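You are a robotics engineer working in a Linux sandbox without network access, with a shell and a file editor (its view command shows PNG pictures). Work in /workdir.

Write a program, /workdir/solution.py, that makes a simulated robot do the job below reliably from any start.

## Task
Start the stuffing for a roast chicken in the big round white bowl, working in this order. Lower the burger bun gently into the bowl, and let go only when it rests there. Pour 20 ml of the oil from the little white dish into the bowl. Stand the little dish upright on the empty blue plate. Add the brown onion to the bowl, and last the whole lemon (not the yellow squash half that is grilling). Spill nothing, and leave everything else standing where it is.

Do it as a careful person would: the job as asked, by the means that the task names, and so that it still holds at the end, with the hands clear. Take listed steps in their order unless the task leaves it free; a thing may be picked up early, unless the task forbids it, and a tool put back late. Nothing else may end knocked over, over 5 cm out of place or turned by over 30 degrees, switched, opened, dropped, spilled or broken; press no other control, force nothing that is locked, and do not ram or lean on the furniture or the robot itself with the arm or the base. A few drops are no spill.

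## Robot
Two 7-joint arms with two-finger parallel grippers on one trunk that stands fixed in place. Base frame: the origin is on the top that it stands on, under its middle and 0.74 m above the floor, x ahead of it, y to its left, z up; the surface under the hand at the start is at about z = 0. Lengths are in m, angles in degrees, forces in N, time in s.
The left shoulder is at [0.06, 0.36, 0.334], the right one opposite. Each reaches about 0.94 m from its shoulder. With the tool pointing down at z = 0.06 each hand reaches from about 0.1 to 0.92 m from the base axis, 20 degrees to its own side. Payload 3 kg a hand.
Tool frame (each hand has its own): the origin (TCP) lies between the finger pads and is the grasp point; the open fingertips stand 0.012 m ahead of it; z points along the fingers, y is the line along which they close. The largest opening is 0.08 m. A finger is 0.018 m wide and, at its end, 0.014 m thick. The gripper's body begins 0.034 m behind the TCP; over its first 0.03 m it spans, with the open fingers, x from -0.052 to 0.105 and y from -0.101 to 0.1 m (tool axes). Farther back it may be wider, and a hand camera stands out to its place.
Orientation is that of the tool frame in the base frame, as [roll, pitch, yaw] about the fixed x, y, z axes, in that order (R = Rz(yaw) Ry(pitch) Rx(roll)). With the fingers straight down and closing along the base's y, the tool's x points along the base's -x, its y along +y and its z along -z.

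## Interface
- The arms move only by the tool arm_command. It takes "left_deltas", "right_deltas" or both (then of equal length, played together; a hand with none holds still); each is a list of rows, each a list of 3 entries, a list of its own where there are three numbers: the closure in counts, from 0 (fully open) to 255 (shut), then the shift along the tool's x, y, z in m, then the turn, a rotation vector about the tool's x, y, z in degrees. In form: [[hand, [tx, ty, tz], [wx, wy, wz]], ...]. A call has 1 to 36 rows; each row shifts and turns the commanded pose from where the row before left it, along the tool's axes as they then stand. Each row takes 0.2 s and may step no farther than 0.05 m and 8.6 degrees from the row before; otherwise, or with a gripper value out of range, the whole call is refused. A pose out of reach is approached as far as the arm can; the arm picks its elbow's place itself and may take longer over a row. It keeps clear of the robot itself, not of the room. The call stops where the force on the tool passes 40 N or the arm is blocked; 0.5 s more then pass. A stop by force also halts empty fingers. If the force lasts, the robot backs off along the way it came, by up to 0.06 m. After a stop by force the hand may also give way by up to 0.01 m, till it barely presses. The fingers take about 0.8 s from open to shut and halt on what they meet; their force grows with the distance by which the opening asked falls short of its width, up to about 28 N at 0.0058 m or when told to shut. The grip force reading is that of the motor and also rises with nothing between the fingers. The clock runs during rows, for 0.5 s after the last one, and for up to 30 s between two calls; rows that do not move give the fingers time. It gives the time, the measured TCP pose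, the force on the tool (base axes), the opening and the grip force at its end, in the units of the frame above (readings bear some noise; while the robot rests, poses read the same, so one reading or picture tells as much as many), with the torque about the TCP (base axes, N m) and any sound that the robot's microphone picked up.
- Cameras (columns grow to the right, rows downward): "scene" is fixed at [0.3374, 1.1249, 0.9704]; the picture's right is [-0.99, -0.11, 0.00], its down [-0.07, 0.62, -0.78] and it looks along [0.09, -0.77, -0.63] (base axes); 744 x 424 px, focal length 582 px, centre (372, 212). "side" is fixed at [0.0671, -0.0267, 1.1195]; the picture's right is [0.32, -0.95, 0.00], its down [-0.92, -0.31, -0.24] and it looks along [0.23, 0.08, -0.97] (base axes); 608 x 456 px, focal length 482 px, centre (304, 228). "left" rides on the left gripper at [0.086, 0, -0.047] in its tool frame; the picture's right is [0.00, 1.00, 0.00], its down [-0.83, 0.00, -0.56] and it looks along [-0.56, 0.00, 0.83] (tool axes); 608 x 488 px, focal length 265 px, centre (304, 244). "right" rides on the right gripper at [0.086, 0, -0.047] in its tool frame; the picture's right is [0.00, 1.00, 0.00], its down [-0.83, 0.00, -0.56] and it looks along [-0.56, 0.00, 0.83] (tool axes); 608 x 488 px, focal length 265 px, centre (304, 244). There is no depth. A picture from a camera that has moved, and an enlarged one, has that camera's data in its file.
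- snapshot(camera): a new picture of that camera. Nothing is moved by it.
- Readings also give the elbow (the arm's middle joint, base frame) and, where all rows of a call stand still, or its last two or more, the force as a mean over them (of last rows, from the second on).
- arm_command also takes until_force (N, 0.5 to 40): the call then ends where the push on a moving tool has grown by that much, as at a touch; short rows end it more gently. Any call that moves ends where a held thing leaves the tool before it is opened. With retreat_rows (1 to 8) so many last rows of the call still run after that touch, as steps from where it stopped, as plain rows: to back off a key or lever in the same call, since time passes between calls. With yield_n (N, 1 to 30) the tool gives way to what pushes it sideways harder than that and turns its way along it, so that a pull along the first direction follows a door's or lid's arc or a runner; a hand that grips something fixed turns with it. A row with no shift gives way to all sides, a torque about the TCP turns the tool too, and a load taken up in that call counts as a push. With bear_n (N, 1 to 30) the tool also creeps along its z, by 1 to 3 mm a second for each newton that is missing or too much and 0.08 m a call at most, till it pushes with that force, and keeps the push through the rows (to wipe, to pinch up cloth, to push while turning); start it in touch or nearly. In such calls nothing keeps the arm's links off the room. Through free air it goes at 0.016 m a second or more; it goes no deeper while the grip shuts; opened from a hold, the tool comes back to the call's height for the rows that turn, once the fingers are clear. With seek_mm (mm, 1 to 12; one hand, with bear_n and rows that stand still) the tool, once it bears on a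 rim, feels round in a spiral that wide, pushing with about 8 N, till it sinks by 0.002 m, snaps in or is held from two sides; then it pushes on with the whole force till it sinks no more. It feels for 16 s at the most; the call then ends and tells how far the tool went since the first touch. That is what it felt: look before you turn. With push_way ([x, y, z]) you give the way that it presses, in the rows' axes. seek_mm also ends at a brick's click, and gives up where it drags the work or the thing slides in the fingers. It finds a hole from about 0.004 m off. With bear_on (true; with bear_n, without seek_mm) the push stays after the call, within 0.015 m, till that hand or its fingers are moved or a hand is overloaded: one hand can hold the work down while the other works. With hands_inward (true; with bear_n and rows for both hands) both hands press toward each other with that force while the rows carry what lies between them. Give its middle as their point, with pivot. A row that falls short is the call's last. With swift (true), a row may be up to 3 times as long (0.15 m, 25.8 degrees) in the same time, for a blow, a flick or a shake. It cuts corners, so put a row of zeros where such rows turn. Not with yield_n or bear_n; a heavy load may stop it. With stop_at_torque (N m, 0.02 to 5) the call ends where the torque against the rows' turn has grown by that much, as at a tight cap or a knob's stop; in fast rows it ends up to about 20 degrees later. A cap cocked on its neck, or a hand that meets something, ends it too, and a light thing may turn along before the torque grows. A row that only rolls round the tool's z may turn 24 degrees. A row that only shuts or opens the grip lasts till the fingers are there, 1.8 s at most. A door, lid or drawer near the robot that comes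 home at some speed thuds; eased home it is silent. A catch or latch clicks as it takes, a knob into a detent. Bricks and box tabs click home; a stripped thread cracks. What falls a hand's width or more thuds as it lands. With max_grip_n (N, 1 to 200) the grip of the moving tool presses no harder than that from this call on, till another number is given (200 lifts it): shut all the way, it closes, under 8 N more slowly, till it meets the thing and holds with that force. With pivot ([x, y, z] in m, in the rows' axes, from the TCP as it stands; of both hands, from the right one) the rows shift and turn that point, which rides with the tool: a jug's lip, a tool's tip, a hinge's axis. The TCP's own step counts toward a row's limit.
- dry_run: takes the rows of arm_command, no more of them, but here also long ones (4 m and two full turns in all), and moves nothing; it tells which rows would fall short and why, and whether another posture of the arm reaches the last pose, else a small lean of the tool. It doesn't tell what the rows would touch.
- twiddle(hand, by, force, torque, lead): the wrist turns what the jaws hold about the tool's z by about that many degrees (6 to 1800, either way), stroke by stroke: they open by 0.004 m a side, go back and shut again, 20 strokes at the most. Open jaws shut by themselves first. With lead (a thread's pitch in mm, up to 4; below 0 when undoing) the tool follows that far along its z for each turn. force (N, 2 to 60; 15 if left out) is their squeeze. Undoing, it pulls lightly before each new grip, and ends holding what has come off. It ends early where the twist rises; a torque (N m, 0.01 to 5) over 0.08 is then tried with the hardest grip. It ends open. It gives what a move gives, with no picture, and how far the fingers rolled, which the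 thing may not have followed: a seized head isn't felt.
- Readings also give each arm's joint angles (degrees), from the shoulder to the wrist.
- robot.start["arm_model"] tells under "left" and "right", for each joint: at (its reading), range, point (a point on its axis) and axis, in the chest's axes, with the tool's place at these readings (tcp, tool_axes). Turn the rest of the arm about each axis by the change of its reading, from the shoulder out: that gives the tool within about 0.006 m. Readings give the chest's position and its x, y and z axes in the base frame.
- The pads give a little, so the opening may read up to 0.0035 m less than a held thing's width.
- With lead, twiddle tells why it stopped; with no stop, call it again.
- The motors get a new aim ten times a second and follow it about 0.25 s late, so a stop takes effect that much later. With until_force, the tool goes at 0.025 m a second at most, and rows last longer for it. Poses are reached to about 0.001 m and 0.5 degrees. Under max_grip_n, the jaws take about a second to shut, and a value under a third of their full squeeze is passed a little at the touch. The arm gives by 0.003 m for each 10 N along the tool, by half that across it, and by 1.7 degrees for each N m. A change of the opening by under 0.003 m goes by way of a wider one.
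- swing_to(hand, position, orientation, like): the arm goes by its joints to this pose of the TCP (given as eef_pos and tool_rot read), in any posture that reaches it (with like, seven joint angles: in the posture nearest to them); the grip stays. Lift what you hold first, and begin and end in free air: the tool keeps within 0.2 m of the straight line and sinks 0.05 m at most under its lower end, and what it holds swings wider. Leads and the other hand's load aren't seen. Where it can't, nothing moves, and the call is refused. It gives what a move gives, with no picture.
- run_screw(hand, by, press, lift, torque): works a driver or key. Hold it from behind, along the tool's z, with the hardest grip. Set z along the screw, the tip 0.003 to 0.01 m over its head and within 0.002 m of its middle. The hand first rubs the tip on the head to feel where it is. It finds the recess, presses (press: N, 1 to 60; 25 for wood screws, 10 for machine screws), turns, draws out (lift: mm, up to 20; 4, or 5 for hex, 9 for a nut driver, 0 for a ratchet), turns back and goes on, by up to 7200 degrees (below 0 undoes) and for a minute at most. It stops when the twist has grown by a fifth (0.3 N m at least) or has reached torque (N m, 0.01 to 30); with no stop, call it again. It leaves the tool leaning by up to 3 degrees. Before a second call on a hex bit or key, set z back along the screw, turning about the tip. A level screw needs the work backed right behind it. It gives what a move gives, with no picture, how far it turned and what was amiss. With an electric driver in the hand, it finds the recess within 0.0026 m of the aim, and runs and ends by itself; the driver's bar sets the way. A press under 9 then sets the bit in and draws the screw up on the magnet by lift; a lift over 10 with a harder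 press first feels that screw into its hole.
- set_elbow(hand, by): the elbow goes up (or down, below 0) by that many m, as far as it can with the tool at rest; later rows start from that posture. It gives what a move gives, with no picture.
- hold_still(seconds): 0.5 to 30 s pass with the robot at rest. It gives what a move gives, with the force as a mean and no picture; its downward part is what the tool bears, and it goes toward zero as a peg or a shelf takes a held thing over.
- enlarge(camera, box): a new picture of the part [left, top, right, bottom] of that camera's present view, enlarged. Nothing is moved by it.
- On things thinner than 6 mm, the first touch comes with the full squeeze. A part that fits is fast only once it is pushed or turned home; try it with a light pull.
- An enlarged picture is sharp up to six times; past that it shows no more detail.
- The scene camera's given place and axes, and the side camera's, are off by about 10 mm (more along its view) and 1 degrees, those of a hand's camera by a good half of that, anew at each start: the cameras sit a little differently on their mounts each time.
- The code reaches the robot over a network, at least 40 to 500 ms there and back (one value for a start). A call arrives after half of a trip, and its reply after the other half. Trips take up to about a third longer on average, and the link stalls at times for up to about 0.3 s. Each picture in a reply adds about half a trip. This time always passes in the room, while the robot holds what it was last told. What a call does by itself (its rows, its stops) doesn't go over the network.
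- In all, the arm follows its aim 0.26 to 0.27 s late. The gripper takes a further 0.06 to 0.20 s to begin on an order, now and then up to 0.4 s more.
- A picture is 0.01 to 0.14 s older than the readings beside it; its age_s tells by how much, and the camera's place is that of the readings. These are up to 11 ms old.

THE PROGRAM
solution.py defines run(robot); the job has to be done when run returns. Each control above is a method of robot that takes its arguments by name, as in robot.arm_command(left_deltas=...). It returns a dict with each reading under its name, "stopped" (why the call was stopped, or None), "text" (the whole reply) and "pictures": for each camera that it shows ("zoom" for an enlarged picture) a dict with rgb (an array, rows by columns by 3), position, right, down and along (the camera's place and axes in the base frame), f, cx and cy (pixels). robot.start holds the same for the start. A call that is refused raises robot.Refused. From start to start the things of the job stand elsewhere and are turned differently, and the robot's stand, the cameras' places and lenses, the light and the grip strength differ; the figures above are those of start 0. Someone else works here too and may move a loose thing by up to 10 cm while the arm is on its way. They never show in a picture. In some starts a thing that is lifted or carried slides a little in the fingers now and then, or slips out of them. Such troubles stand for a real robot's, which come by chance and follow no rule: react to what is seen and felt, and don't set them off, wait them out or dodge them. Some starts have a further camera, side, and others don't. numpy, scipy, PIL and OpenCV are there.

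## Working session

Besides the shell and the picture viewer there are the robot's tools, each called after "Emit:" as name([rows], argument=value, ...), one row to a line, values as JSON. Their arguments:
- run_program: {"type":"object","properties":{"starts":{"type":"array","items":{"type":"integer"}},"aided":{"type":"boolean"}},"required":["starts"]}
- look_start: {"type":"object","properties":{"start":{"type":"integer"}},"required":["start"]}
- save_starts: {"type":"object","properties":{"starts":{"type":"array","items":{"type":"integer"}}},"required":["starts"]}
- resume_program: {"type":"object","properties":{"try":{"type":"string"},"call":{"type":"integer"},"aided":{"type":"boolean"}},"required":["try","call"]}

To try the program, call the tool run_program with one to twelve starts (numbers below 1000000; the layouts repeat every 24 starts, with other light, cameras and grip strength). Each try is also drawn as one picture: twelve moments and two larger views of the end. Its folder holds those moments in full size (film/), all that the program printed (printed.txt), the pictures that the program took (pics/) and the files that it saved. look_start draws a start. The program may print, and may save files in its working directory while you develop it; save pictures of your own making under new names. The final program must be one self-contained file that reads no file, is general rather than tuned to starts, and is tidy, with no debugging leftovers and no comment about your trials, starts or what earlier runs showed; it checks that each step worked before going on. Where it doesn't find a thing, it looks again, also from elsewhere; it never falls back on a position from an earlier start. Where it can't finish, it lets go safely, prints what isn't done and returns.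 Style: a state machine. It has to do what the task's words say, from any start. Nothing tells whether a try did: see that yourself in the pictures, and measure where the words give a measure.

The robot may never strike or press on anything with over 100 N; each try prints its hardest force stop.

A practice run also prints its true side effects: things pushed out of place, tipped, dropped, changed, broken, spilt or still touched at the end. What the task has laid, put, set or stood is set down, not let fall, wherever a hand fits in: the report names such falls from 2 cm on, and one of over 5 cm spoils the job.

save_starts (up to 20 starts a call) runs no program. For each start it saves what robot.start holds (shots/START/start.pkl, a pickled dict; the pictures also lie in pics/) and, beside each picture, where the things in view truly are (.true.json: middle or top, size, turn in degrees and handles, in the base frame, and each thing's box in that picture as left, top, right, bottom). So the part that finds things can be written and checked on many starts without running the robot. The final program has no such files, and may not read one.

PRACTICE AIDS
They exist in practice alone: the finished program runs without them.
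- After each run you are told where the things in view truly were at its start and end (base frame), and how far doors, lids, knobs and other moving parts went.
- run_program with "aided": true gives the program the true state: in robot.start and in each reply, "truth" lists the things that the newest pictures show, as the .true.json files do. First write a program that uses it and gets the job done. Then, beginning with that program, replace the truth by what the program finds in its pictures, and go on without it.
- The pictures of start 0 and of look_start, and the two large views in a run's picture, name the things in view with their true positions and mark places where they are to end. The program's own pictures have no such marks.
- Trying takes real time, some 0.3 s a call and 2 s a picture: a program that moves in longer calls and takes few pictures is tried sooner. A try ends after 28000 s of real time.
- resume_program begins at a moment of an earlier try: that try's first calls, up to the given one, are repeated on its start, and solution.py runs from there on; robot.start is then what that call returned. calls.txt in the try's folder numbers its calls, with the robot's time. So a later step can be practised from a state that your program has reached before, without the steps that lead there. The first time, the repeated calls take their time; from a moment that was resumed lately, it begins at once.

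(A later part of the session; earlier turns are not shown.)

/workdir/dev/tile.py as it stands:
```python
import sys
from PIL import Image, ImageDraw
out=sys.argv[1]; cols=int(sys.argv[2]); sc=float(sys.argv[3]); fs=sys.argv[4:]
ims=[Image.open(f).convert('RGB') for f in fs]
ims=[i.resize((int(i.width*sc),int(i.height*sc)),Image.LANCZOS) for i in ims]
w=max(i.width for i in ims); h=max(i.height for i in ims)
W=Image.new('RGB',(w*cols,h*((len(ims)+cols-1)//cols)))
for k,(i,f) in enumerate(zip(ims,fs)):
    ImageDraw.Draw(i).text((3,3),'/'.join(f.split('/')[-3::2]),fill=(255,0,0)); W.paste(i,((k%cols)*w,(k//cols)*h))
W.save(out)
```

Emit:
run_program(starts=[7212,7381,7550,7719,7888,8057,8226,8395,8564,8733,8902,9071])

```text
start 7212: the program ran to its end; ended at 352 s after 166 calls; force stops 0; side effects: none; picture: runs/054_start7212/film.png
truly, at the start (base frame, m): burger bun middle [0.32, 0.128, 0.138]; white vegetable bowl middle [0.564, -0.176, 0.033], turned -170.0 degrees; white oil dish middle [0.328, -0.335, 0.015], turned -82.0 degrees; blue meat plate middle [0.58, 0.11, 0.013], turned -90.0 degrees; onion middle [0.283, 0.24, 0.039], turned 53.0 degrees; lemon middle [0.294, -0.201, 0.029]; yellow squash half middle [0.487, 0.38, 0.209], turned -90.0 degrees; lid middle [0.65, -0.53, 0.282], turned -70.0 degrees; thick chicken breast middle [0.558, 0.485, 0.216]; barbecue sauce bottle flip lid middle [0.38, -0.54, 0.2], turned to -0.0 degrees (shut 0.0, open 150.0); olive oil bottle middle [0.65, -0.53, 0.144], turned -70.0 degrees; pepper mill middle [0.67, -0.45, 0.09], turned -90.0 degrees; salt shaker middle [0.58, -0.44, 0.044], turned -90.0 degrees; drink can middle [0.32, 0.13, 0.058], turned -90.0 degrees; dial middle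 [0.5, -0.53, 0.048], turned to 0.0 degrees (shut 0.0, open 355.0); barbecue sauce bottle middle [0.38, -0.54, 0.098], turned -10.0 degrees
truly, at the end (base frame, m): burger bun middle [0.537, -0.184, 0.034]; white vegetable bowl middle [0.566, -0.173, 0.033], turned -169.0 degrees; white oil dish middle [0.582, 0.11, 0.021], turned 95.0 degrees; blue meat plate middle [0.58, 0.11, 0.013], turned -90.0 degrees; onion middle [0.6, -0.141, 0.051], turned -42.0 degrees; lemon middle [0.612, -0.209, 0.053]; thick chicken breast middle [0.558, 0.485, 0.216]; chicken strip middle [0.548, 0.608, 0.206]; lid middle [0.65, -0.53, 0.282], turned -70.0 degrees; barbecue sauce bottle flip lid middle [0.38, -0.54, 0.2], turned to -0.0 degrees (shut 0.0, open 150.0); cast iron grate middle [0.565, 0.582, 0.193], turned -85.0 degrees; yellow squash half middle [0.487, 0.38, 0.209], turned -90.0 degrees; flat chicken breast middle [0.566, 0.691, 0.21]; courgette piece middle [0.483, 0.761, 0.21], turned -96.0 degrees; courgette piece middle [0.539, 0.769, 0.212], turned -82.0 degrees; gas grill middle [0.565, 0.582, 0.103], turned -85.0 degrees
truly, parts that move: barbecue sauce bottle flip lid turns from 0 (shut) to 150 (open) degrees: -0 at the start, -0 to -0 on the way, -0 at the end; dial turns from 0 (shut) to 355 (open) degrees: 0 at the start, 0 to 0 on the way, 0 at the end
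All steps are done.

start 7381: the program ran to its end; ended at 320 s after 162 calls; force stops 0; side effects: none; picture: runs/054_start7381/film.png
truly, at the start (base frame, m): burger bun middle [0.32, 0.128, 0.138]; white vegetable bowl middle [0.635, -0.192, 0.033], turned 18.0 degrees; white oil dish middle [0.207, -0.305, 0.015], turned 88.0 degrees; blue meat plate middle [0.58, 0.11, 0.013], turned -90.0 degrees; onion middle [0.171, 0.228, 0.039], turned -25.0 degrees; lemon middle [0.384, -0.221, 0.029]; lid middle [0.65, -0.53, 0.282], turned -70.0 degrees; barbecue sauce bottle flip lid middle [0.38, -0.54, 0.2], turned to -0.0 degrees (shut 0.0, open 150.0); yellow squash half middle [0.487, 0.38, 0.209], turned -90.0 degrees; olive oil bottle middle [0.65, -0.53, 0.144], turned -70.0 degrees; pepper mill middle [0.67, -0.45, 0.09], turned -90.0 degrees; salt shaker middle [0.58, -0.44, 0.044], turned -90.0 degrees; dial middle [0.5, -0.53, 0.048], turned to 0.0 degrees (shut 0.0, open 355.0); barbecue sauce bottle middle [0.38, -0.54, 0.098], turned -10.0 degrees; kitchen timer middle [0.5, -0.53, 0.017], turned -90.0 degrees; thick chicken breast middle [0.558, 0.485, 0.216]
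truly, at the end (base frame, m): burger bun middle [0.606, -0.192, 0.033]; white vegetable bowl middle [0.635, -0.192, 0.033], turned 18.0 degrees; white oil dish middle [0.581, 0.11, 0.021], turned -73.0 degrees; blue meat plate middle [0.58, 0.11, 0.013], turned -90.0 degrees; onion middle [0.684, -0.222, 0.053], turned 121.0 degrees; lemon middle [0.65, -0.136, 0.062]; thick chicken breast middle [0.558, 0.485, 0.216]; chicken strip middle [0.548, 0.608, 0.206]; lid middle [0.65, -0.53, 0.282], turned -70.0 degrees; barbecue sauce bottle flip lid middle [0.38, -0.54, 0.2], turned to -0.0 degrees (shut 0.0, open 150.0); cast iron grate middle [0.565, 0.582, 0.193], turned -85.0 degrees; yellow squash half middle [0.487, 0.38, 0.209], turned -90.0 degrees; flat chicken breast middle [0.566, 0.691, 0.21]; courgette piece middle [0.483, 0.761, 0.21], turned -96.0 degrees; courgette piece middle [0.539, 0.769, 0.212], turned -82.0 degrees; gas grill middle [0.565, 0.582, 0.103], turned -85.0 degrees
truly, parts that move: barbecue sauce bottle flip lid turns from 0 (shut) to 150 (open) degrees: -0 at the start, -0 to -0 on the way, -0 at the end; dial turns from 0 (shut) to 355 (open) degrees: 0 at the start, 0 to 0 on the way, 0 at the end
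All steps are done.

start 7550: the program ran to its end; ended at 323 s after 165 calls; force stops 0; side effects: none; picture: runs/054_start7550/film.png
truly, at the start (base frame, m): burger bun middle [0.37, 0.128, 0.138]; white vegetable bowl middle [0.654, -0.231, 0.033], turned -106.0 degrees; white oil dish middle [0.456, -0.256, 0.015], turned 168.0 degrees; blue meat plate middle [0.63, 0.11, 0.013], turned -90.0 degrees; onion middle [0.277, 0.339, 0.039], turned -60.0 degrees; lemon middle [0.419, -0.068, 0.029]; yellow squash half middle [0.537, 0.38, 0.209], turned -90.0 degrees; thick chicken breast middle [0.608, 0.485, 0.216]; barbecue sauce bottle flip lid middle [0.43, -0.54, 0.2], turned to -0.0 degrees (shut 0.0, open 150.0); short tongs middle [0.868, 0.204, 0.019], turned 175.0 degrees; salt shaker middle [0.63, -0.44, 0.044], turned -90.0 degrees; drink can middle [0.37, 0.13, 0.058], turned -90.0 degrees; lid middle [0.7, -0.53, 0.282], turned -70.0 degrees; barbecue sauce bottle middle [0.43, -0.54, 0.098], turned -10.0 degrees; pepper mill middle [0.72, -0.45, 0.09], turned -90.0 degrees; dial middle [0.55, -0.53, 0.048], turned to 0.0 degrees (shut 0.0, open 355.0)
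truly, at the end (base frame, m): burger bun middle [0.63, -0.249, 0.035]; white vegetable bowl middle [0.657, -0.23, 0.033], turned -108.0 degrees; white oil dish middle [0.63, 0.11, 0.021], turned 167.0 degrees; blue meat plate middle [0.63, 0.11, 0.013], turned -90.0 degrees; onion middle [0.675, -0.191, 0.049], turned 66.0 degrees; lemon middle [0.702, -0.248, 0.057]; thick chicken breast middle [0.608, 0.485, 0.216]; barbecue sauce bottle flip lid middle [0.43, -0.54, 0.2], turned to -0.0 degrees (shut 0.0, open 150.0); chicken strip middle [0.599, 0.608, 0.206]; yellow squash half middle [0.537, 0.38, 0.209], turned -90.0 degrees; cast iron grate middle [0.615, 0.582, 0.193], turned -85.0 degrees; lid middle [0.7, -0.53, 0.282], turned -70.0 degrees; flat chicken breast middle [0.616, 0.691, 0.21]; courgette piece middle [0.533, 0.761, 0.21], turned -96.0 degrees; courgette piece middle [0.589, 0.769, 0.212], turned -82.0 degrees; gas grill middle [0.615, 0.582, 0.103], turned -85.0 degrees
truly, parts that move: barbecue sauce bottle flip lid turns from 0 (shut) to 150 (open) degrees: -0 at the start, -0 to -0 on the way, -0 at the end; dial turns from 0 (shut) to 355 (open) degrees: 0 at the start, 0 to 0 on the way, 0 at the end
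All steps are done.

start 7719: the program ran to its end; ended at 364 s after 169 calls; force stops 0; side effects: none; picture: runs/054_start7719/film.png
truly, at the start (base frame, m): burger bun middle [0.37, 0.228, 0.138]; white vegetable bowl middle [0.651, -0.12, 0.033], turned 163.0 degrees; white oil dish middle [0.285, -0.424, 0.015], turned 62.0 degrees; blue meat plate middle [0.63, 0.21, 0.013], turned -90.0 degrees; onion middle [0.338, 0.42, 0.039], turned -7.0 degrees; lemon middle [0.348, 0.143, 0.029]; yellow squash half middle [0.537, 0.48, 0.209], turned -90.0 degrees; lid middle [0.7, -0.43, 0.282], turned -70.0 degrees; drink can middle [0.37, 0.23, 0.058], turned -90.0 degrees; pepper mill middle [0.72, -0.35, 0.09], turned -90.0 degrees; thick chicken breast middle [0.608, 0.585, 0.216]; salt shaker middle [0.63, -0.34, 0.044], turned -90.0 degrees; olive oil bottle middle [0.7, -0.43, 0.144], turned -70.0 degrees; barbecue sauce bottle flip lid middle [0.43, -0.44, 0.2], turned to -0.0 degrees (shut 0.0, open 150.0); dial middle [0.55, -0.43, 0.048], turned to 0.0 degrees (shut 0.0, open 355.0); cast iron grate middle [0.615, 0.682, 0.193], turned -85.0 degrees
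truly, at the end (base frame, m): burger bun middle [0.625, -0.128, 0.034]; white vegetable bowl middle [0.652, -0.118, 0.033], turned 165.0 degrees; white oil dish middle [0.632, 0.21, 0.021], turned -160.0 degrees; blue meat plate middle [0.63, 0.21, 0.013], turned -90.0 degrees; onion middle [0.691, -0.092, 0.052], turned -109.0 degrees; lemon middle [0.7, -0.158, 0.061]; yellow squash half middle [0.537, 0.48, 0.209], turned -90.0 degrees; thick chicken breast middle [0.608, 0.585, 0.216]; barbecue sauce bottle flip lid middle [0.43, -0.44, 0.2], turned to -0.0 degrees (shut 0.0, open 150.0); chicken strip middle [0.598, 0.708, 0.206]; cast iron grate middle [0.615, 0.682, 0.193], turned -85.0 degrees; lid middle [0.7, -0.43, 0.282], turned -70.0 degrees; flat chicken breast middle [0.616, 0.791, 0.21]; gas grill middle [0.615, 0.682, 0.103], turned -85.0 degrees; courgette piece middle [0.533, 0.861, 0.21], turned -96.0 degrees
truly, parts that move: barbecue sauce bottle flip lid turns from 0 (shut) to 150 (open) degrees: -0 at the start, -0 to -0 on the way, -0 at the end; dial turns from 0 (shut) to 355 (open) degrees: 0 at the start, 0 to 0 on the way, 0 at the end
All steps are done.

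start 7888: the program ran to its end; ended at 342 s after 180 calls; force stops 0; side effects: none; picture: runs/054_start7888/film.png
truly, at the start (base frame, m): burger bun middle [0.32, 0.178, 0.138]; white vegetable bowl middle [0.583, -0.121, 0.033], turned -174.0 degrees; white oil dish middle [0.366, -0.08, 0.015], turned 149.0 degrees; blue meat plate middle [0.58, 0.16, 0.013], turned -90.0 degrees; onion middle [0.196, 0.228, 0.039], turned 159.0 degrees; lemon middle [0.394, -0.21, 0.029]; yellow squash half middle [0.487, 0.43, 0.209], turned -90.0 degrees; lid middle [0.65, -0.48, 0.282], turned -70.0 degrees; thick chicken breast middle [0.558, 0.535, 0.216]; pepper mill middle [0.67, -0.4, 0.09], turned -90.0 degrees; drink can middle [0.32, 0.18, 0.058], turned -90.0 degrees; olive oil bottle middle [0.65, -0.48, 0.144], turned -70.0 degrees; salt shaker middle [0.58, -0.39, 0.044], turned -90.0 degrees; cast iron grate middle [0.565, 0.632, 0.193], turned -85.0 degrees; barbecue sauce bottle flip lid middle [0.38, -0.49, 0.2], turned to -0.0 degrees (shut 0.0, open 150.0)
truly, at the end (base frame, m): burger bun middle [0.605, -0.14, 0.035]; white vegetable bowl middle [0.581, -0.117, 0.033], turned -175.0 degrees; white oil dish middle [0.58, 0.161, 0.021], turned -14.0 degrees; blue meat plate middle [0.58, 0.16, 0.013], turned -90.0 degrees; onion middle [0.536, -0.104, 0.051], turned -23.0 degrees; lemon middle [0.586, -0.061, 0.045]; thick chicken breast middle [0.558, 0.535, 0.216]; yellow squash half middle [0.487, 0.43, 0.209], turned -90.0 degrees; chicken strip middle [0.548, 0.658, 0.206]; lid middle [0.65, -0.48, 0.282], turned -70.0 degrees; cast iron grate middle [0.565, 0.632, 0.193], turned -85.0 degrees; barbecue sauce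 bottle flip lid middle [0.38, -0.49, 0.2], turned to -0.0 degrees (shut 0.0, open 150.0); flat chicken breast middle [0.566, 0.741, 0.21]; gas grill middle [0.565, 0.632, 0.103], turned -85.0 degrees; courgette piece middle [0.483, 0.811, 0.21], turned -96.0 degrees; courgette piece middle [0.539, 0.819, 0.212], turned -82.0 degrees
truly, parts that move: barbecue sauce bottle flip lid turns from 0 (shut) to 150 (open) degrees: -0 at the start, -0 to -0 on the way, -0 at the end; dial turns from 0 (shut) to 355 (open) degrees: 0 at the start, 0 to 0 on the way, 0 at the end
All steps are done.

start 8057: the program ran to its end; ended at 335 s after 167 calls; force stops 0; side effects: none; picture: runs/054_start8057/film.png
truly, at the start (base frame, m): burger bun middle [0.37, 0.028, 0.138]; white vegetable bowl middle [0.606, -0.328, 0.033], turned -82.0 degrees; white oil dish middle [0.34, -0.501, 0.015], turned 114.0 degrees; blue meat plate middle [0.63, 0.01, 0.013], turned -90.0 degrees; onion middle [0.227, 0.299, 0.039], turned -115.0 degrees; lemon middle [0.365, -0.278, 0.029]; barbecue sauce bottle flip lid middle [0.43, -0.64, 0.2], turned to -0.0 degrees (shut 0.0, open 150.0); drink can middle [0.37, 0.03, 0.058], turned -90.0 degrees; barbecue sauce bottle middle [0.43, -0.64, 0.098], turned -10.0 degrees; yellow squash half middle [0.537, 0.28, 0.209], turned -90.0 degrees; lid middle [0.7, -0.63, 0.282], turned -70.0 degrees; dial middle [0.55, -0.63, 0.048], turned to 0.0 degrees (shut 0.0, open 355.0); salt shaker middle [0.63, -0.54, 0.044], turned -90.0 degrees; kitchen timer middle [0.55, -0.63, 0.017], turned -90.0 degrees; olive oil bottle middle [0.7, -0.63, 0.144], turned -70.0 degrees; pepper mill middle [0.72, -0.55, 0.09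], turned -90.0 degrees
truly, at the end (base frame, m): burger bun middle [0.589, -0.353, 0.035]; white vegetable bowl middle [0.609, -0.326, 0.033], turned -83.0 degrees; white oil dish middle [0.631, 0.01, 0.021], turned 164.0 degrees; blue meat plate middle [0.63, 0.01, 0.013], turned -90.0 degrees; onion middle [0.613, -0.28, 0.052], turned 30.0 degrees; lemon middle [0.664, -0.324, 0.044]; barbecue sauce bottle flip lid middle [0.43, -0.64, 0.2], turned to -0.0 degrees (shut 0.0, open 150.0); chicken strip middle [0.599, 0.508, 0.206]; flat chicken breast middle [0.616, 0.591, 0.21]; courgette piece middle [0.533, 0.661, 0.21], turned -96.0 degrees; cast iron grate middle [0.615, 0.482, 0.193], turned -85.0 degrees; thick chicken breast middle [0.608, 0.385, 0.216]; lid middle [0.7, -0.63, 0.282], turned -70.0 degrees; courgette piece middle [0.589, 0.669, 0.212], turned -82.0 degrees; yellow squash half middle [0.537, 0.28, 0.209], turned -90.0 degrees; gas grill middle [0.615, 0.482, 0.103], turned -85.0 degrees
truly, parts that move: barbecue sauce bottle flip lid turns from 0 (shut) to 150 (open) degrees: -0 at the start, -0 to -0 on the way, -0 at the end; dial turns from 0 (shut) to 355 (open) degrees: 0 at the start, 0 to 0 on the way, 0 at the end
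All steps are done.

start 8226: the program ran to its end; ended at 374 s after 164 calls; force stops 0; side effects: none; picture: runs/054_start8226/film.png
truly, at the start (base frame, m): burger bun middle [0.37, 0.128, 0.138]; white vegetable bowl middle [0.54, -0.161, 0.033], turned -93.0 degrees; white oil dish middle [0.345, -0.405, 0.015], turned -153.0 degrees; blue meat plate middle [0.63, 0.11, 0.013], turned -90.0 degrees; onion middle [0.25, 0.392, 0.039], turned 132.0 degrees; lemon middle [0.295, -0.25, 0.029]; yellow squash half middle [0.537, 0.38, 0.209], turned -90.0 degrees; barbecue sauce bottle flip lid middle [0.43, -0.54, 0.2], turned to -0.0 degrees (shut 0.0, open 150.0); lid middle [0.7, -0.53, 0.282], turned -70.0 degrees; drink can middle [0.37, 0.13, 0.058], turned -90.0 degrees; barbecue sauce bottle middle [0.43, -0.54, 0.098], turned -10.0 degrees; thick chicken breast middle [0.608, 0.485, 0.216]; salt shaker middle [0.63, -0.44, 0.044], turned -90.0 degrees; olive oil bottle middle [0.7, -0.53, 0.144], turned -70.0 degrees; dial middle [0.55, -0.53, 0.048], turned to 0.0 degrees (shut 0.0, open 355.0); pepper mill middle [0.72, -0.45, 0.09], turned -90.0 degrees
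truly, at the end (base frame, m): burger bun middle [0.515, -0.178, 0.034]; white vegetable bowl middle [0.54, -0.161, 0.033], turned -93.0 degrees; white oil dish middle [0.631, 0.11, 0.021], turned 56.0 degrees; blue meat plate middle [0.63, 0.11, 0.013], turned -90.0 degrees; onion middle [0.594, -0.148, 0.05], turned -21.0 degrees; lemon middle [0.538, -0.105, 0.055]; thick chicken breast middle [0.608, 0.485, 0.216]; barbecue sauce bottle flip lid middle [0.43, -0.54, 0.2], turned to -0.0 degrees (shut 0.0, open 150.0); chicken strip middle [0.598, 0.608, 0.206]; yellow squash half middle [0.537, 0.38, 0.209], turned -90.0 degrees; cast iron grate middle [0.615, 0.582, 0.193], turned -85.0 degrees; lid middle [0.7, -0.53, 0.282], turned -70.0 degrees; flat chicken breast middle [0.616, 0.691, 0.21]; courgette piece middle [0.533, 0.761, 0.21], turned -96.0 degrees; courgette piece middle [0.589, 0.769, 0.212], turned -82.0 degrees; gas grill middle [0.615, 0.582, 0.103], turned -85.0 degrees
truly, parts that move: barbecue sauce bottle flip lid turns from 0 (shut) to 150 (open) degrees: -0 at the start, -0 to -0 on the way, -0 at the end; dial turns from 0 (shut) to 355 (open) degrees: 0 at the start, 0 to 0 on the way, 0 at the end
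All steps are done.

start 8395: the program ran to its end; ended at 431 s after 230 calls; force stops 0; side effects: spilled 14 ml or g; something was spilt; picture: runs/054_start8395/film.png
truly, at the start (base frame, m): burger bun middle [0.37, 0.028, 0.138]; white vegetable bowl middle [0.665, -0.313, 0.033], turned 159.0 degrees; white oil dish middle [0.436, -0.305, 0.015], turned -44.0 degrees; blue meat plate middle [0.63, 0.01, 0.013], turned -90.0 degrees; onion middle [0.231, 0.264, 0.039], turned 71.0 degrees; lemon middle [0.284, -0.256, 0.029]; yellow squash half middle [0.537, 0.28, 0.209], turned -90.0 degrees; lid middle [0.7, -0.63, 0.282], turned -70.0 degrees; barbecue sauce bottle flip lid middle [0.43, -0.64, 0.2], turned to -0.0 degrees (shut 0.0, open 150.0); salt shaker middle [0.63, -0.54, 0.044], turned -90.0 degrees; pepper mill middle [0.72, -0.55, 0.09], turned -90.0 degrees; olive oil bottle middle [0.7, -0.63, 0.144], turned -70.0 degrees; thick chicken breast middle [0.608, 0.385, 0.216]; dial middle [0.55, -0.63, 0.048], turned to 0.0 degrees (shut 0.0, open 355.0); barbecue sauce bottle middle [0.43, -0.64, 0.098], turned -10.0 degrees; drink can middle [0.37, 0.03, 0.058], turned -90.0 degrees
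truly, at the end (base frame, m): burger bun middle [0.644, -0.338, 0.035]; white vegetable bowl middle [0.665, -0.313, 0.033], turned 159.0 degrees; white oil dish middle [0.631, 0.01, 0.021], turned 133.0 degrees; blue meat plate middle [0.63, 0.01, 0.013], turned -90.0 degrees; onion middle [0.676, -0.26, 0.054], turned 7.0 degrees; lemon middle [0.722, -0.313, 0.046]; barbecue sauce bottle flip lid middle [0.43, -0.64, 0.2], turned to -0.0 degrees (shut 0.0, open 150.0); chicken strip middle [0.598, 0.508, 0.206]; flat chicken breast middle [0.616, 0.591, 0.21]; courgette piece middle [0.533, 0.661, 0.21], turned -96.0 degrees; cast iron grate middle [0.615, 0.482, 0.193], turned -85.0 degrees; thick chicken breast middle [0.608, 0.385, 0.216]; lid middle [0.7, -0.63, 0.282], turned -70.0 degrees; courgette piece middle [0.589, 0.669, 0.212], turned -82.0 degrees; yellow squash half middle [0.537, 0.28, 0.209], turned -90.0 degrees; gas grill middle [0.615, 0.482, 0.103], turned -85.0 degrees
truly, parts that move: barbecue sauce bottle flip lid turns from 0 (shut) to 150 (open) degrees: -0 at the start, -0 to -0 on the way, -0 at the end; dial turns from 0 (shut) to 355 (open) degrees: 0 at the start, 0 to 0 on the way, 0 at the end
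pick: the dish is not between the fingers
All steps are done.
Amiss: the dish slipped out of the fingers, so oil may be spilt

start 8564: the program ran to its end; ended at 353 s after 167 calls; force stops 0; side effects: none; picture: runs/054_start8564/film.png
truly, at the start (base frame, m): burger bun middle [0.32, 0.078, 0.138]; white vegetable bowl middle [0.518, -0.262, 0.033], turned -154.0 degrees; white oil dish middle [0.261, -0.28, 0.015], turned 117.0 degrees; blue meat plate middle [0.58, 0.06, 0.013], turned -90.0 degrees; onion middle [0.246, 0.271, 0.039], turned 19.0 degrees; lemon middle [0.299, -0.125, 0.029]; yellow squash half middle [0.487, 0.33, 0.209], turned -90.0 degrees; thick chicken breast middle [0.558, 0.435, 0.216]; lid middle [0.65, -0.58, 0.282], turned -70.0 degrees; short tongs middle [0.818, 0.154, 0.019], turned 175.0 degrees; salt shaker middle [0.58, -0.49, 0.044], turned -90.0 degrees; pepper mill middle [0.67, -0.5, 0.09], turned -90.0 degrees; barbecue sauce bottle middle [0.38, -0.59, 0.098], turned -10.0 degrees; olive oil bottle middle [0.65, -0.58, 0.144], turned -70.0 degrees; dial middle [0.5, -0.58, 0.048], turned to 0.0 degrees (shut 0.0, open 355.0); drink can middle [0.32, 0.08, 0.058], turned -90.0 degrees
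truly, at the end (base frame, m): burger bun middle [0.546, -0.272, 0.034]; white vegetable bowl middle [0.515, -0.264, 0.033], turned -157.0 degrees; white oil dish middle [0.577, 0.061, 0.021], turned 17.0 degrees; blue meat plate middle [0.58, 0.06, 0.013], turned -90.0 degrees; onion middle [0.471, -0.236, 0.052], turned 47.0 degrees; lemon middle [0.475, -0.308, 0.05]; chicken strip middle [0.548, 0.558, 0.206]; lid middle [0.65, -0.58, 0.282], turned -70.0 degrees; thick chicken breast middle [0.558, 0.435, 0.216]; barbecue sauce bottle flip lid middle [0.38, -0.59, 0.2], turned to -0.0 degrees (shut 0.0, open 150.0); cast iron grate middle [0.565, 0.532, 0.193], turned -85.0 degrees; flat chicken breast middle [0.566, 0.641, 0.21]; courgette piece middle [0.483, 0.711, 0.21], turned -96.0 degrees; yellow squash half middle [0.487, 0.33, 0.209], turned -90.0 degrees; courgette piece middle [0.539, 0.719, 0.212], turned -82.0 degrees; gas grill middle [0.565, 0.532, 0.103], turned -85.0 degrees
truly, parts that move: dial turns from 0 (shut) to 355 (open) degrees: 0 at the start, 0 to 0 on the way, 0 at the end; barbecue sauce bottle flip lid turns from 0 (shut) to 150 (open) degrees: -0 at the start, -0 to -0 on the way, -0 at the end
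All steps are done.

start 8733: the program ran to its end; ended at 342 s after 164 calls; force stops 0; side effects: none; picture: runs/054_start8733/film.png
truly, at the start (base frame, m): burger bun middle [0.32, 0.178, 0.138]; white vegetable bowl middle [0.58, -0.1, 0.033], turned -90.0 degrees; white oil dish middle [0.437, -0.281, 0.015], turned -149.0 degrees; blue meat plate middle [0.58, 0.16, 0.013], turned -90.0 degrees; onion middle [0.214, 0.354, 0.039], turned 164.0 degrees; lemon middle [0.284, -0.21, 0.029]; yellow squash half middle [0.487, 0.43, 0.209], turned -90.0 degrees; lid middle [0.65, -0.48, 0.282], turned -70.0 degrees; thick chicken breast middle [0.558, 0.535, 0.216]; barbecue sauce bottle flip lid middle [0.38, -0.49, 0.2], turned to -0.0 degrees (shut 0.0, open 150.0); olive oil bottle middle [0.65, -0.48, 0.144], turned -70.0 degrees; pepper mill middle [0.67, -0.4, 0.09], turned -90.0 degrees; cast iron grate middle [0.565, 0.632, 0.193], turned -85.0 degrees; salt shaker middle [0.58, -0.39, 0.044], turned -90.0 degrees; drink can middle [0.32, 0.18, 0.058], turned -90.0 degrees; short tongs middle [0.818, 0.254, 0.019], turned 175.0 degrees
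truly, at the end (base frame, m): burger bun middle [0.556, -0.111, 0.034]; white vegetable bowl middle [0.583, -0.098, 0.033], turned -87.0 degrees; white oil dish middle [0.582, 0.16, 0.021], turned -105.0 degrees; blue meat plate middle [0.58, 0.16, 0.013], turned -90.0 degrees; onion middle [0.603, -0.056, 0.053], turned -95.0 degrees; lemon middle [0.637, -0.109, 0.043]; thick chicken breast middle [0.558, 0.535, 0.216]; yellow squash half middle [0.487, 0.43, 0.209], turned -90.0 degrees; chicken strip middle [0.548, 0.658, 0.206]; lid middle [0.65, -0.48, 0.282], turned -70.0 degrees; cast iron grate middle [0.565, 0.632, 0.193], turned -85.0 degrees; barbecue sauce bottle flip lid middle [0.38, -0.49, 0.2], turned to -0.0 degrees (shut 0.0, open 150.0); flat chicken breast middle [0.566, 0.741, 0.21]; gas grill middle [0.565, 0.632, 0.103], turned -85.0 degrees; courgette piece middle [0.483, 0.811, 0.21], turned -96.0 degrees; courgette piece middle [0.539, 0.819, 0.212], turned -82.0 degrees
truly, parts that move: barbecue sauce bottle flip lid turns from 0 (shut) to 150 (open) degrees: -0 at the start, -0 to -0 on the way, -0 at the end; dial turns from 0 (shut) to 355 (open) degrees: 0 at the start, 0 to 0 on the way, 0 at the end
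All steps are done.

start 8902: the program ran to its end; ended at 322 s after 160 calls; force stops 0; side effects: none; picture: runs/054_start8902/film.png
truly, at the start (base frame, m): burger bun middle [0.37, 0.028, 0.138]; white vegetable bowl middle [0.598, -0.267, 0.033], turned 100.0 degrees; white oil dish middle [0.237, -0.571, 0.015], turned -114.0 degrees; blue meat plate middle [0.63, 0.01, 0.013], turned -90.0 degrees; onion middle [0.242, 0.184, 0.039], turned -67.0 degrees; lemon middle [0.354, -0.277, 0.029]; yellow squash half middle [0.537, 0.28, 0.209], turned -90.0 degrees; barbecue sauce bottle flip lid middle [0.43, -0.64, 0.2], turned to -0.0 degrees (shut 0.0, open 150.0); thick chicken breast middle [0.608, 0.385, 0.216]; drink can middle [0.37, 0.03, 0.058], turned -90.0 degrees; barbecue sauce bottle middle [0.43, -0.64, 0.098], turned -10.0 degrees; lid middle [0.7, -0.63, 0.282], turned -70.0 degrees; dial middle [0.55, -0.63, 0.048], turned to 0.0 degrees (shut 0.0, open 355.0); cast iron grate middle [0.615, 0.482, 0.193], turned -85.0 degrees; salt shaker middle [0.63, -0.54, 0.044], turned -90.0 degrees; kitchen timer middle [0.55, -0.63, 0.017], turned -90.0 degrees
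truly, at the end (base frame, m): burger bun middle [0.591, -0.297, 0.035]; white vegetable bowl middle [0.599, -0.265, 0.033], turned 102.0 degrees; white oil dish middle [0.63, 0.011, 0.021], turned -94.0 degrees; blue meat plate middle [0.63, 0.01, 0.013], turned -90.0 degrees; onion middle [0.593, -0.213, 0.054], turned -155.0 degrees; lemon middle [0.652, -0.244, 0.045]; barbecue sauce bottle flip lid middle [0.43, -0.64, 0.2], turned to -0.0 degrees (shut 0.0, open 150.0); chicken strip middle [0.598, 0.508, 0.206]; flat chicken breast middle [0.616, 0.591, 0.21]; courgette piece middle [0.533, 0.661, 0.21], turned -96.0 degrees; cast iron grate middle [0.615, 0.482, 0.193], turned -85.0 degrees; thick chicken breast middle [0.608, 0.385, 0.216]; lid middle [0.7, -0.63, 0.282], turned -70.0 degrees; courgette piece middle [0.589, 0.669, 0.212], turned -82.0 degrees; yellow squash half middle [0.537, 0.28, 0.209], turned -90.0 degrees; gas grill middle [0.615, 0.482, 0.103], turned -85.0 degrees
truly, parts that move: barbecue sauce bottle flip lid turns from 0 (shut) to 150 (open) degrees: -0 at the start, -0 to -0 on the way, -0 at the end; dial turns from 0 (shut) to 355 (open) degrees: 0 at the start, 0 to 0 on the way, 0 at the end
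All steps are done.

start 9071: the program ran to its end; ended at 348 s after 170 calls; force stops 0; side effects: lemon was let fall 2 cm into its place; picture: runs/054_start9071/film.png
truly, at the start (base frame, m): burger bun middle [0.37, 0.228, 0.138]; white vegetable bowl middle [0.694, -0.092, 0.033], turned -179.0 degrees; white oil dish middle [0.387, -0.255, 0.015], turned -159.0 degrees; blue meat plate middle [0.63, 0.21, 0.013], turned -90.0 degrees; onion middle [0.23, 0.323, 0.039], turned -106.0 degrees; lemon middle [0.433, -0.011, 0.029]; yellow squash half middle [0.537, 0.48, 0.209], turned -90.0 degrees; lid middle [0.7, -0.43, 0.282], turned -70.0 degrees; thick chicken breast middle [0.608, 0.585, 0.216]; drink can middle [0.37, 0.23, 0.058], turned -90.0 degrees; barbecue sauce bottle flip lid middle [0.43, -0.44, 0.2], turned to -0.0 degrees (shut 0.0, open 150.0); salt shaker middle [0.63, -0.34, 0.044], turned -90.0 degrees; pepper mill middle [0.72, -0.35, 0.09], turned -90.0 degrees; olive oil bottle middle [0.7, -0.43, 0.144], turned -70.0 degrees; short tongs middle [0.868, 0.304, 0.019], turned 175.0 degrees; barbecue sauce bottle middle [0.43, -0.44, 0.098], turned -10.0 degrees
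truly, at the end (base frame, m): burger bun middle [0.666, -0.1, 0.034]; white vegetable bowl middle [0.694, -0.092, 0.033], turned -179.0 degrees; white oil dish middle [0.626, 0.21, 0.021], turned -18.0 degrees; blue meat plate middle [0.63, 0.21, 0.013], turned -90.0 degrees; onion middle [0.738, -0.104, 0.052], turned -118.0 degrees; lemon middle [0.724, -0.045, 0.045]; yellow squash half middle [0.537, 0.48, 0.209], turned -90.0 degrees; thick chicken breast middle [0.608, 0.585, 0.216]; barbecue sauce bottle flip lid middle [0.43, -0.44, 0.2], turned to -0.0 degrees (shut 0.0, open 150.0); chicken strip middle [0.598, 0.708, 0.206]; cast iron grate middle [0.615, 0.682, 0.193], turned -85.0 degrees; lid middle [0.7, -0.43, 0.282], turned -70.0 degrees; flat chicken breast middle [0.616, 0.791, 0.21]; gas grill middle [0.615, 0.682, 0.103], turned -85.0 degrees; courgette piece middle [0.533, 0.861, 0.21], turned -96.0 degrees
truly, parts that move: barbecue sauce bottle flip lid turns from 0 (shut) to 150 (open) degrees: -0 at the start, -0 to -0 on the way, -0 at the end; dial turns from 0 (shut) to 355 (open) degrees: 0 at the start, 0 to 0 on the way, 0 at the end
All steps are done.
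```

```bash
cd /workdir; diff dev/solution_run046.py solution.py | head -220; ls runs/054_start9071/pics/*.png | xargs -n1 basename | tail -16 | tr '\n' ' '; tail -32 runs/054_start9071/calls.txt | tr '\n' ';'; ls runs/054_start8395/pics/*.png | xargs -n1 basename | sed -n 17,34p | tr '\n' ' '
```

```text
441c441
<     """Whether a vessel shows its own colours: blue, white, or white round oil."""
---
>     """Whether a vessel shows its own colours: blue, white, or for the dish white round oil or on the blue plate."""
455c455,456
<     return share(white, 1.0, height) > 0.6 and share(oil, 0.35, 0.022) > 0.6
---
>     on_plate = share(view.mask("plate"), 1.5, height) > 0.8
>     return share(white, 1.0, height) > 0.6 and (share(oil, 0.35, 0.022) > 0.6 or on_plate)
734a736
> WRIST_BEND = 5                  # the joint that reads zero when the hand is in line with the forearm
754c756
<         self.taken_at, self.taken_from = pose, thing.at
---
>         self.taken_at, self.taken_from, self.oil = pose, thing.at, None
759a762,765
>     def lifted(self):
>         """The pose that it is lifted to: for round foods back along the way in, for the others straight up."""
>         return backed(self.taken_at, 0.11) if self.name in ("onion", "lemon") else shifted(self.taken_at, 0.08 * UP)
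> 
768c774
<         """Follow a dish's slides in the hand's picture, and mark what the held thing hides."""
---
>         """Follow a dish's slides and its oil in the hand's picture, then mark what the held thing hides."""
770a777
>             self.oil = None
772a780
>                 self.oil = oil_in(view, dish)
800c808
<     """How awkward each route is for an arm: close to things, to its joints' ends or to its reach."""
---
>     """How awkward each route is for an arm: close to things, to its joints' ends, a straight wrist or its reach."""
810c818
<         spare = np.minimum(joints - arm.low, arm.high - joints)
---
>         spare = np.c_[np.minimum(joints - arm.low, arm.high - joints), joints[:, WRIST_BEND]]
909c917
<     dislike = middles[:, 2] / 0.02 + np.abs(poses[:, 4]) / 150
---
>     dislike = middles[:, 2] / 0.011 + np.abs(poses[:, 4]) / 150
912c920
<         dislike += (aside / 32.0 - 1.0) ** 2
---
>         dislike += 2 * (aside / 32.0 - 1.0) ** 2
1298c1306
<         self.move([shifted(arm.aim, 0.08 * UP)], SLOW, eased=True)
---
>         self.move([self.held.lifted()], SLOW, eased=True)
1309c1317
<         self.travel(shifted(held.taken_at, 0.08 * UP))
---
>         self.travel(held.lifted())
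1366,1367c1374,1376
<         left = oil_in(self.view(self.arm), self.held.thing(self.arm.pose))
<         if left is not None and left > max(self.oil_to_keep, TILT_TO_KEEP[0][0]) + 4.0:
---
>         self.view(self.arm)
>         left = self.held.oil
>         if left is not None and left > self.oil_to_keep + 4.0 and self.tilt < max(TILT_TO_KEEP[1]):
124_right.png 127_right.png 135_right.png 140_right.png 144_right.png 148_right.png 159_right.png 162_right.png 163_left.png 171_right.png 175_right.png 180_right.png 183_right.png 192_right.png 195_right.png 203_right.png 139 286.7 s snapshot;140 292.6 s arm_command;141 294.4 s swing_to;142 295.6 s hold_still;143 295.9 s snapshot;144 298.2 s dry_run;145 301.9 s arm_command;146 303.1 s hold_still;147 303.4 s snapshot;148 305.9 s arm_command;149 307.2 s hold_still;150 307.4 s snapshot;151 310.8 s arm_command;152 313.1 s arm_command;153 315.3 s hold_still;154 319.5 s arm_command;155 321.4 s dry_run;156 326.8 s arm_command;157 328.0 s hold_still;158 328.1 s snapshot;159 330.4 s arm_command;160 331.7 s hold_still;161 331.9 s snapshot;162 333.8 s arm_command;163 336.3 s arm_command;164 337.5 s arm_command;165 339.4 s arm_command;166 340.9 s arm_command;167 342.1 s hold_still;168 342.3 s snapshot;169 344.9 s arm_command;170 347.7 s swing_to;028_right.png 033_right.png 036_right.png 052_right.png 055_right.png 070_right.png 075_right.png 080_right.png 083_right.png 091_right.png 103_right.png 108_right.png 111_right.png 129_left.png 130_right.png 132_left.png 133_right.png 136_left.png 
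```

View /workdir/runs/054_start9071/film.png

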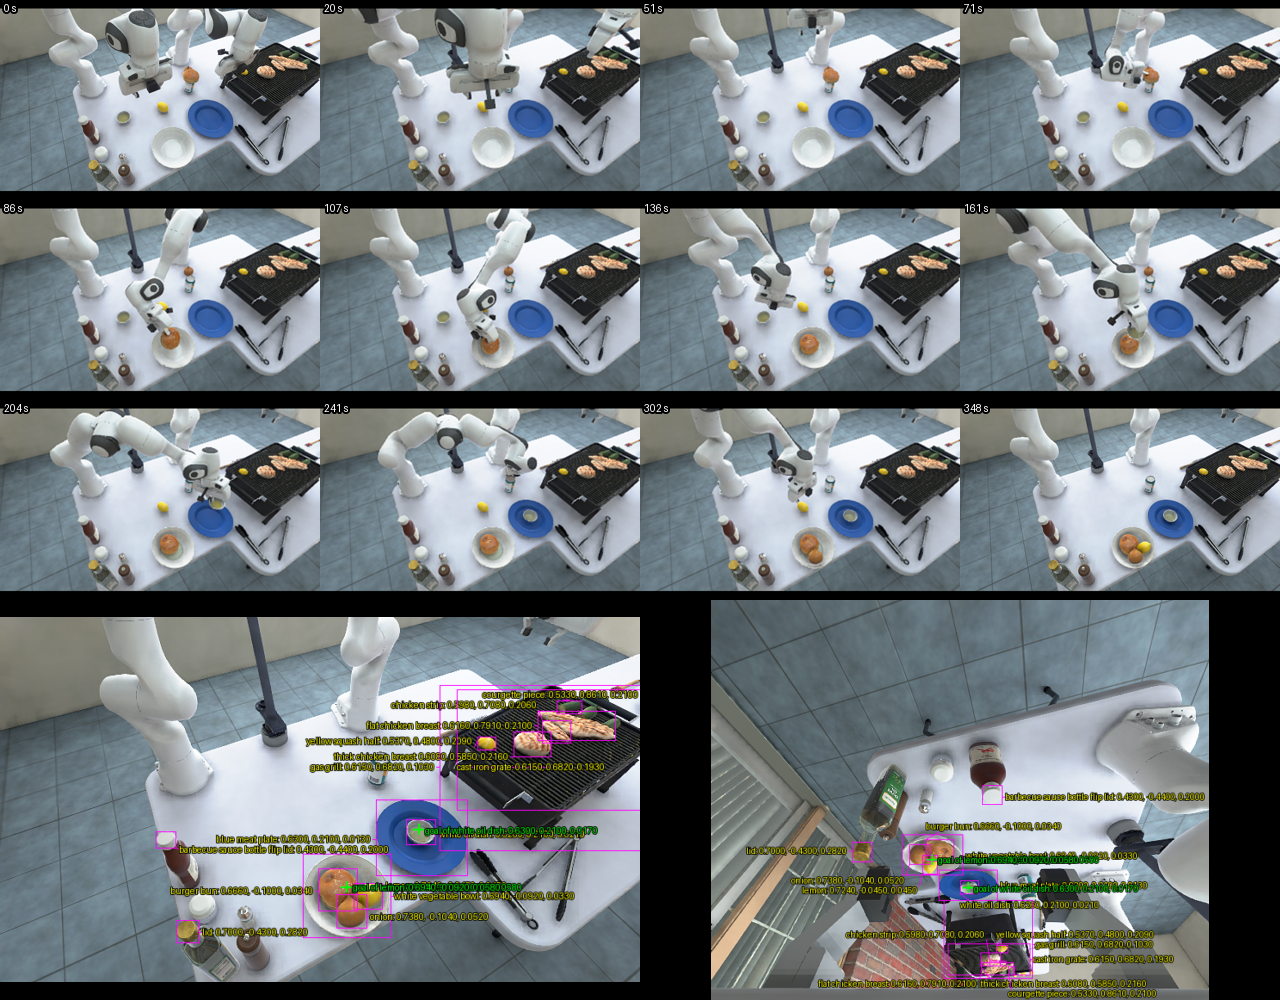

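```bash
cd /workdir; python3 dev/tile.py dev/v.png 3 0.7 runs/054_start9071/pics/192_right.png runs/054_start9071/pics/195_right.png runs/054_start9071/pics/203_right.png runs/054_start8395/pics/083_right.png runs/054_start8395/pics/091_right.png runs/054_start8395/pics/111_right.png; sed -n 64,100p runs/054_start8395/calls.txt | tr '\n' ';'
```

```text
64 112.3 s snapshot;65 114.2 s arm_command;66 115.3 s hold_still;67 115.3 s snapshot;68 117.6 s arm_command;69 119.2 s arm_command;70 120.7 s arm_command;71 122.8 s hold_still;72 126.2 s arm_command;73 126.2 s snapshot;74 130.1 s arm_command;75 133.3 s arm_command;76 135.1 s arm_command;77 136.1 s arm_command;78 137.9 s arm_command;79 139.3 s arm_command;80 142.3 s arm_command;81 143.7 s swing_to;82 144.7 s hold_still;83 144.8 s snapshot;84 145.3 s dry_run;85 148.9 s arm_command;86 150.0 s hold_still;87 150.1 s snapshot;88 152.2 s arm_command;89 153.2 s hold_still;90 153.3 s snapshot;91 155.6 s arm_command;92 157.0 s arm_command;93 158.5 s arm_command;94 160.6 s hold_still;95 164.1 s arm_command;96 165.2 s hold_still;97 166.4 s arm_command;98 169.7 s arm_command;99 171.7 s arm_command;100 176.1 s swing_to;
```

View /workdir/dev/v.png

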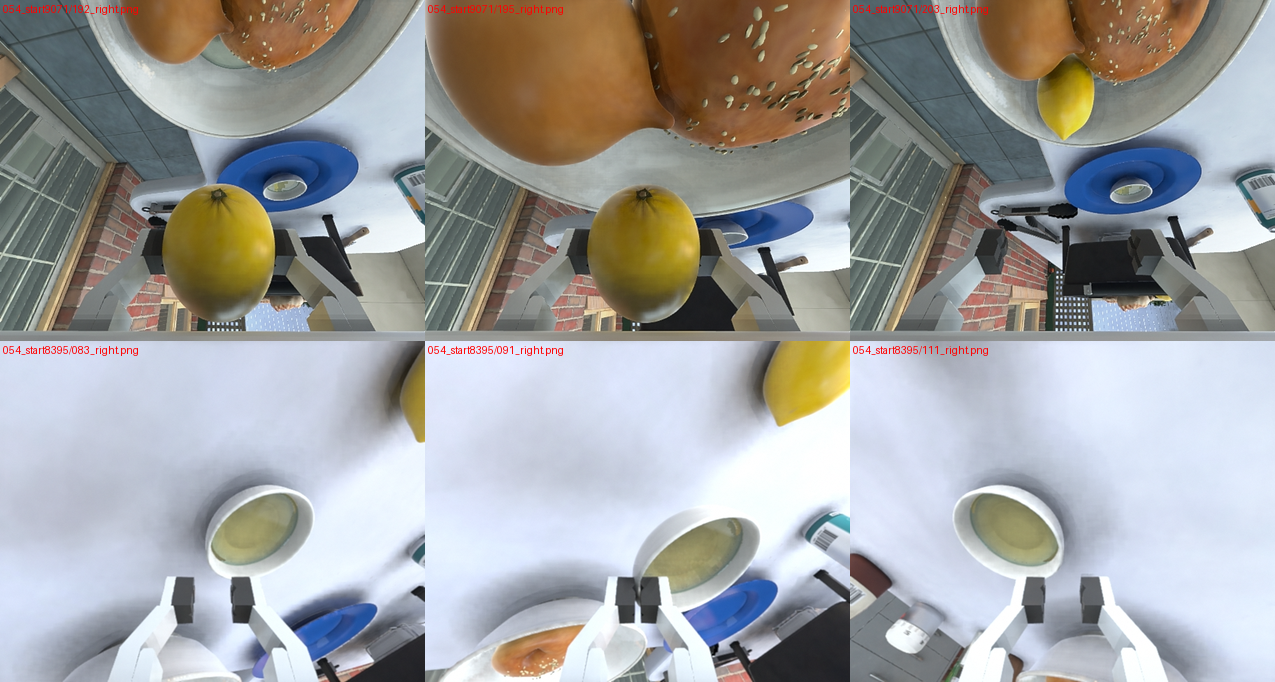

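Emit:
save_starts(starts=[7212,7381,7550,7719,7888,8057,8226,8395,8564,8733,8902,9071])

```text
shots/7212: start.pkl, pics/000_scene.true.json, pics/000_right.true.json, pics/000_left.true.json, pics/000_side.true.json
shots/7381: start.pkl, pics/000_scene.true.json, pics/000_right.true.json, pics/000_left.true.json, pics/000_side.true.json
shots/7550: start.pkl, pics/000_scene.true.json, pics/000_right.true.json, pics/000_left.true.json, pics/000_side.true.json
shots/7719: start.pkl, pics/000_scene.true.json, pics/000_right.true.json, pics/000_left.true.json, pics/000_side.true.json
shots/7888: start.pkl, pics/000_scene.true.json, pics/000_right.true.json, pics/000_left.true.json, pics/000_side.true.json
shots/8057: start.pkl, pics/000_scene.true.json, pics/000_right.true.json, pics/000_left.true.json, pics/000_side.true.json
shots/8226: start.pkl, pics/000_scene.true.json, pics/000_right.true.json, pics/000_left.true.json, pics/000_side.true.json
shots/8395: start.pkl, pics/000_scene.true.json, pics/000_right.true.json, pics/000_left.true.json, pics/000_side.true.json
shots/8564: start.pkl, pics/000_scene.true.json, pics/000_right.true.json, pics/000_left.true.json, pics/000_side.true.json
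shots/8733: start.pkl, pics/000_scene.true.json, pics/000_right.true.json, pics/000_left.true.json, pics/000_side.true.json
shots/8902: start.pkl, pics/000_scene.true.json, pics/000_right.true.json, pics/000_left.true.json, pics/000_side.true.json
shots/9071: start.pkl, pics/000_scene.true.json, pics/000_right.true.json, pics/000_left.true.json, pics/000_side.true.json
```

```bash
cd /workdir; (OMP_NUM_THREADS=1 python3 dev/measure.py '/workdir/runs/054_start[79]*' > dev/m1.txt 2>&1 & OMP_NUM_THREADS=1 python3 dev/measure.py '/workdir/runs/054_start8*' > dev/m2.txt 2>&1; wait); cat dev/m1.txt dev/m2.txt; ls runs/054_start7212/film; F=""; for d in runs/054_start*; do F="$F $(ls $d/film/*.png | grep -v end | sort | sed -n 12p)"; done; python3 dev/tile.py dev/v.png 3 0.62 $F
```

```text
7212 079:standing 32.7/37.7 | 082:standing 32.7/34.1 | 090:z26 t0 39.8ml | 096:z25 t0 33.0ml | 099:z24 t0 32.7ml | 103:z25 t26 | 109:z24 t1 10.4ml | 114:z24 t0 10.7ml | 117:z24 t0 10.1ml
7381 075:standing 32.3/36.1 | 078:standing 33.0/34.5 | 086:z26 t1 41.1ml | 092:z25 t0 33.0ml | 095:z24 t1 32.7ml | 099:z25 t27 | 105:z24 t0 13.2ml | 110:z25 t0 13.4ml | 113:z25 t0 13.2ml
7550 081:standing 34.8/35.2 | 084:standing 34.5/34.5 | 092:z25 t0 36.9ml | 097:z24 t1 33.4ml | 100:z26 t2 37.3ml | 104:z24 t26 | 110:z26 t0 16.5ml | 115:z24 t1 13.2ml | 118:z26 t1 16.2ml
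7719 082:standing 34.8/36.9 | 085:standing 35.2/33.0 | 093:z23 t1 36.5ml | 099:z24 t1 33.0ml | 102:z24 t0 32.3ml | 106:z26 t25 | 112:z24 t1 14.7ml | 117:z24 t1 14.7ml | 120:z24 t1 14.7ml
7888 095:standing 33.7/36.1 | 098:standing 34.1/34.5 | 105:z24 t1 33.0ml | 112:z24 t0 32.7ml | 115:z23 t1 32.7ml | 119:z25 t28 | 125:z23 t0 11.5ml | 130:z23 t0 11.5ml | 133:z24 t0 11.8ml
9071 089:standing 36.1/36.5 | 092:standing 35.2/34.5 | 099:z24 t2 36.5ml | 106:z24 t0 31.9ml | 109:z24 t0 32.3ml | 113:z24 t25 | 119:z24 t0 13.7ml | 124:z24 t0 13.7ml | 127:z24 t1 13.7ml
8057 079:standing 36.1/36.5 | 082:standing 35.6/34.5 | 090:z24 t1 30.2ml | 095:z31 t5 32.7ml | 098:z33 t5 37.3ml | 102:z30 t24 | 108:z30 t2 14.4ml | 113:z30 t0 14.4ml | 116:z30 t0 14.7ml
8226 080:standing 34.1/36.9 | 083:standing 34.5/34.5 | 091:z26 t1 35.6ml | 097:z24 t1 32.7ml | 100:z24 t1 32.3ml | 104:z24 t26 | 110:z24 t0 13.7ml | 115:z24 t0 13.7ml | 118:z24 t0 14.0ml
8395 080:standing 34.5/36.5 | 083:standing 33.7/35.6 | 091:z33 t3 33.7ml | 108:standing 35.6/36.1 | 111:standing 34.8/34.8 | 160:standing 23.7/23.7 | 167:z26 t1 18.3ml | 173:z24 t1 22.6ml | 176:z23 t1 22.6ml | 179:z26 t38 | 186:z23 t0 4.6ml | 190:z23 t0 1.2ml | 193:z23 t0 1.5ml
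8564 083:standing 34.8/36.1 | 086:standing 34.1/34.1 | 094:z26 t1 37.7ml | 099:z28 t1 33.4ml | 102:z28 t1 33.7ml | 106:z28 t28 | 112:z28 t1 10.7ml | 118:z28 t2 10.9ml | 121:z29 t0 11.2ml
8733 077:standing 36.1/33.0 | 080:standing 35.6/33.4 | 088:z23 t0 32.3ml | 093:z23 t0 32.3ml | 096:z23 t0 32.3ml | 100:z26 t27 | 106:z23 t1 12.3ml | 111:z23 t1 12.6ml | 114:z23 t1 12.6ml
8902 075:standing 35.2/37.3 | 078:standing 34.8/37.3 | 086:z25 t2 29.1ml | 092:z28 t2 37.3ml | 096:z24 t1 32.3ml | 099:z24 t26 | 106:z24 t0 15.4ml | 111:z25 t0 15.4ml | 114:z24 t0 15.4ml
00_0s.png
01_20s.png
02_45s.png
03_62s.png
04_84s.png
05_104s.png
06_138s.png
07_177s.png
08_212s.png
09_262s.png
10_308s.png
11_352s.png
```

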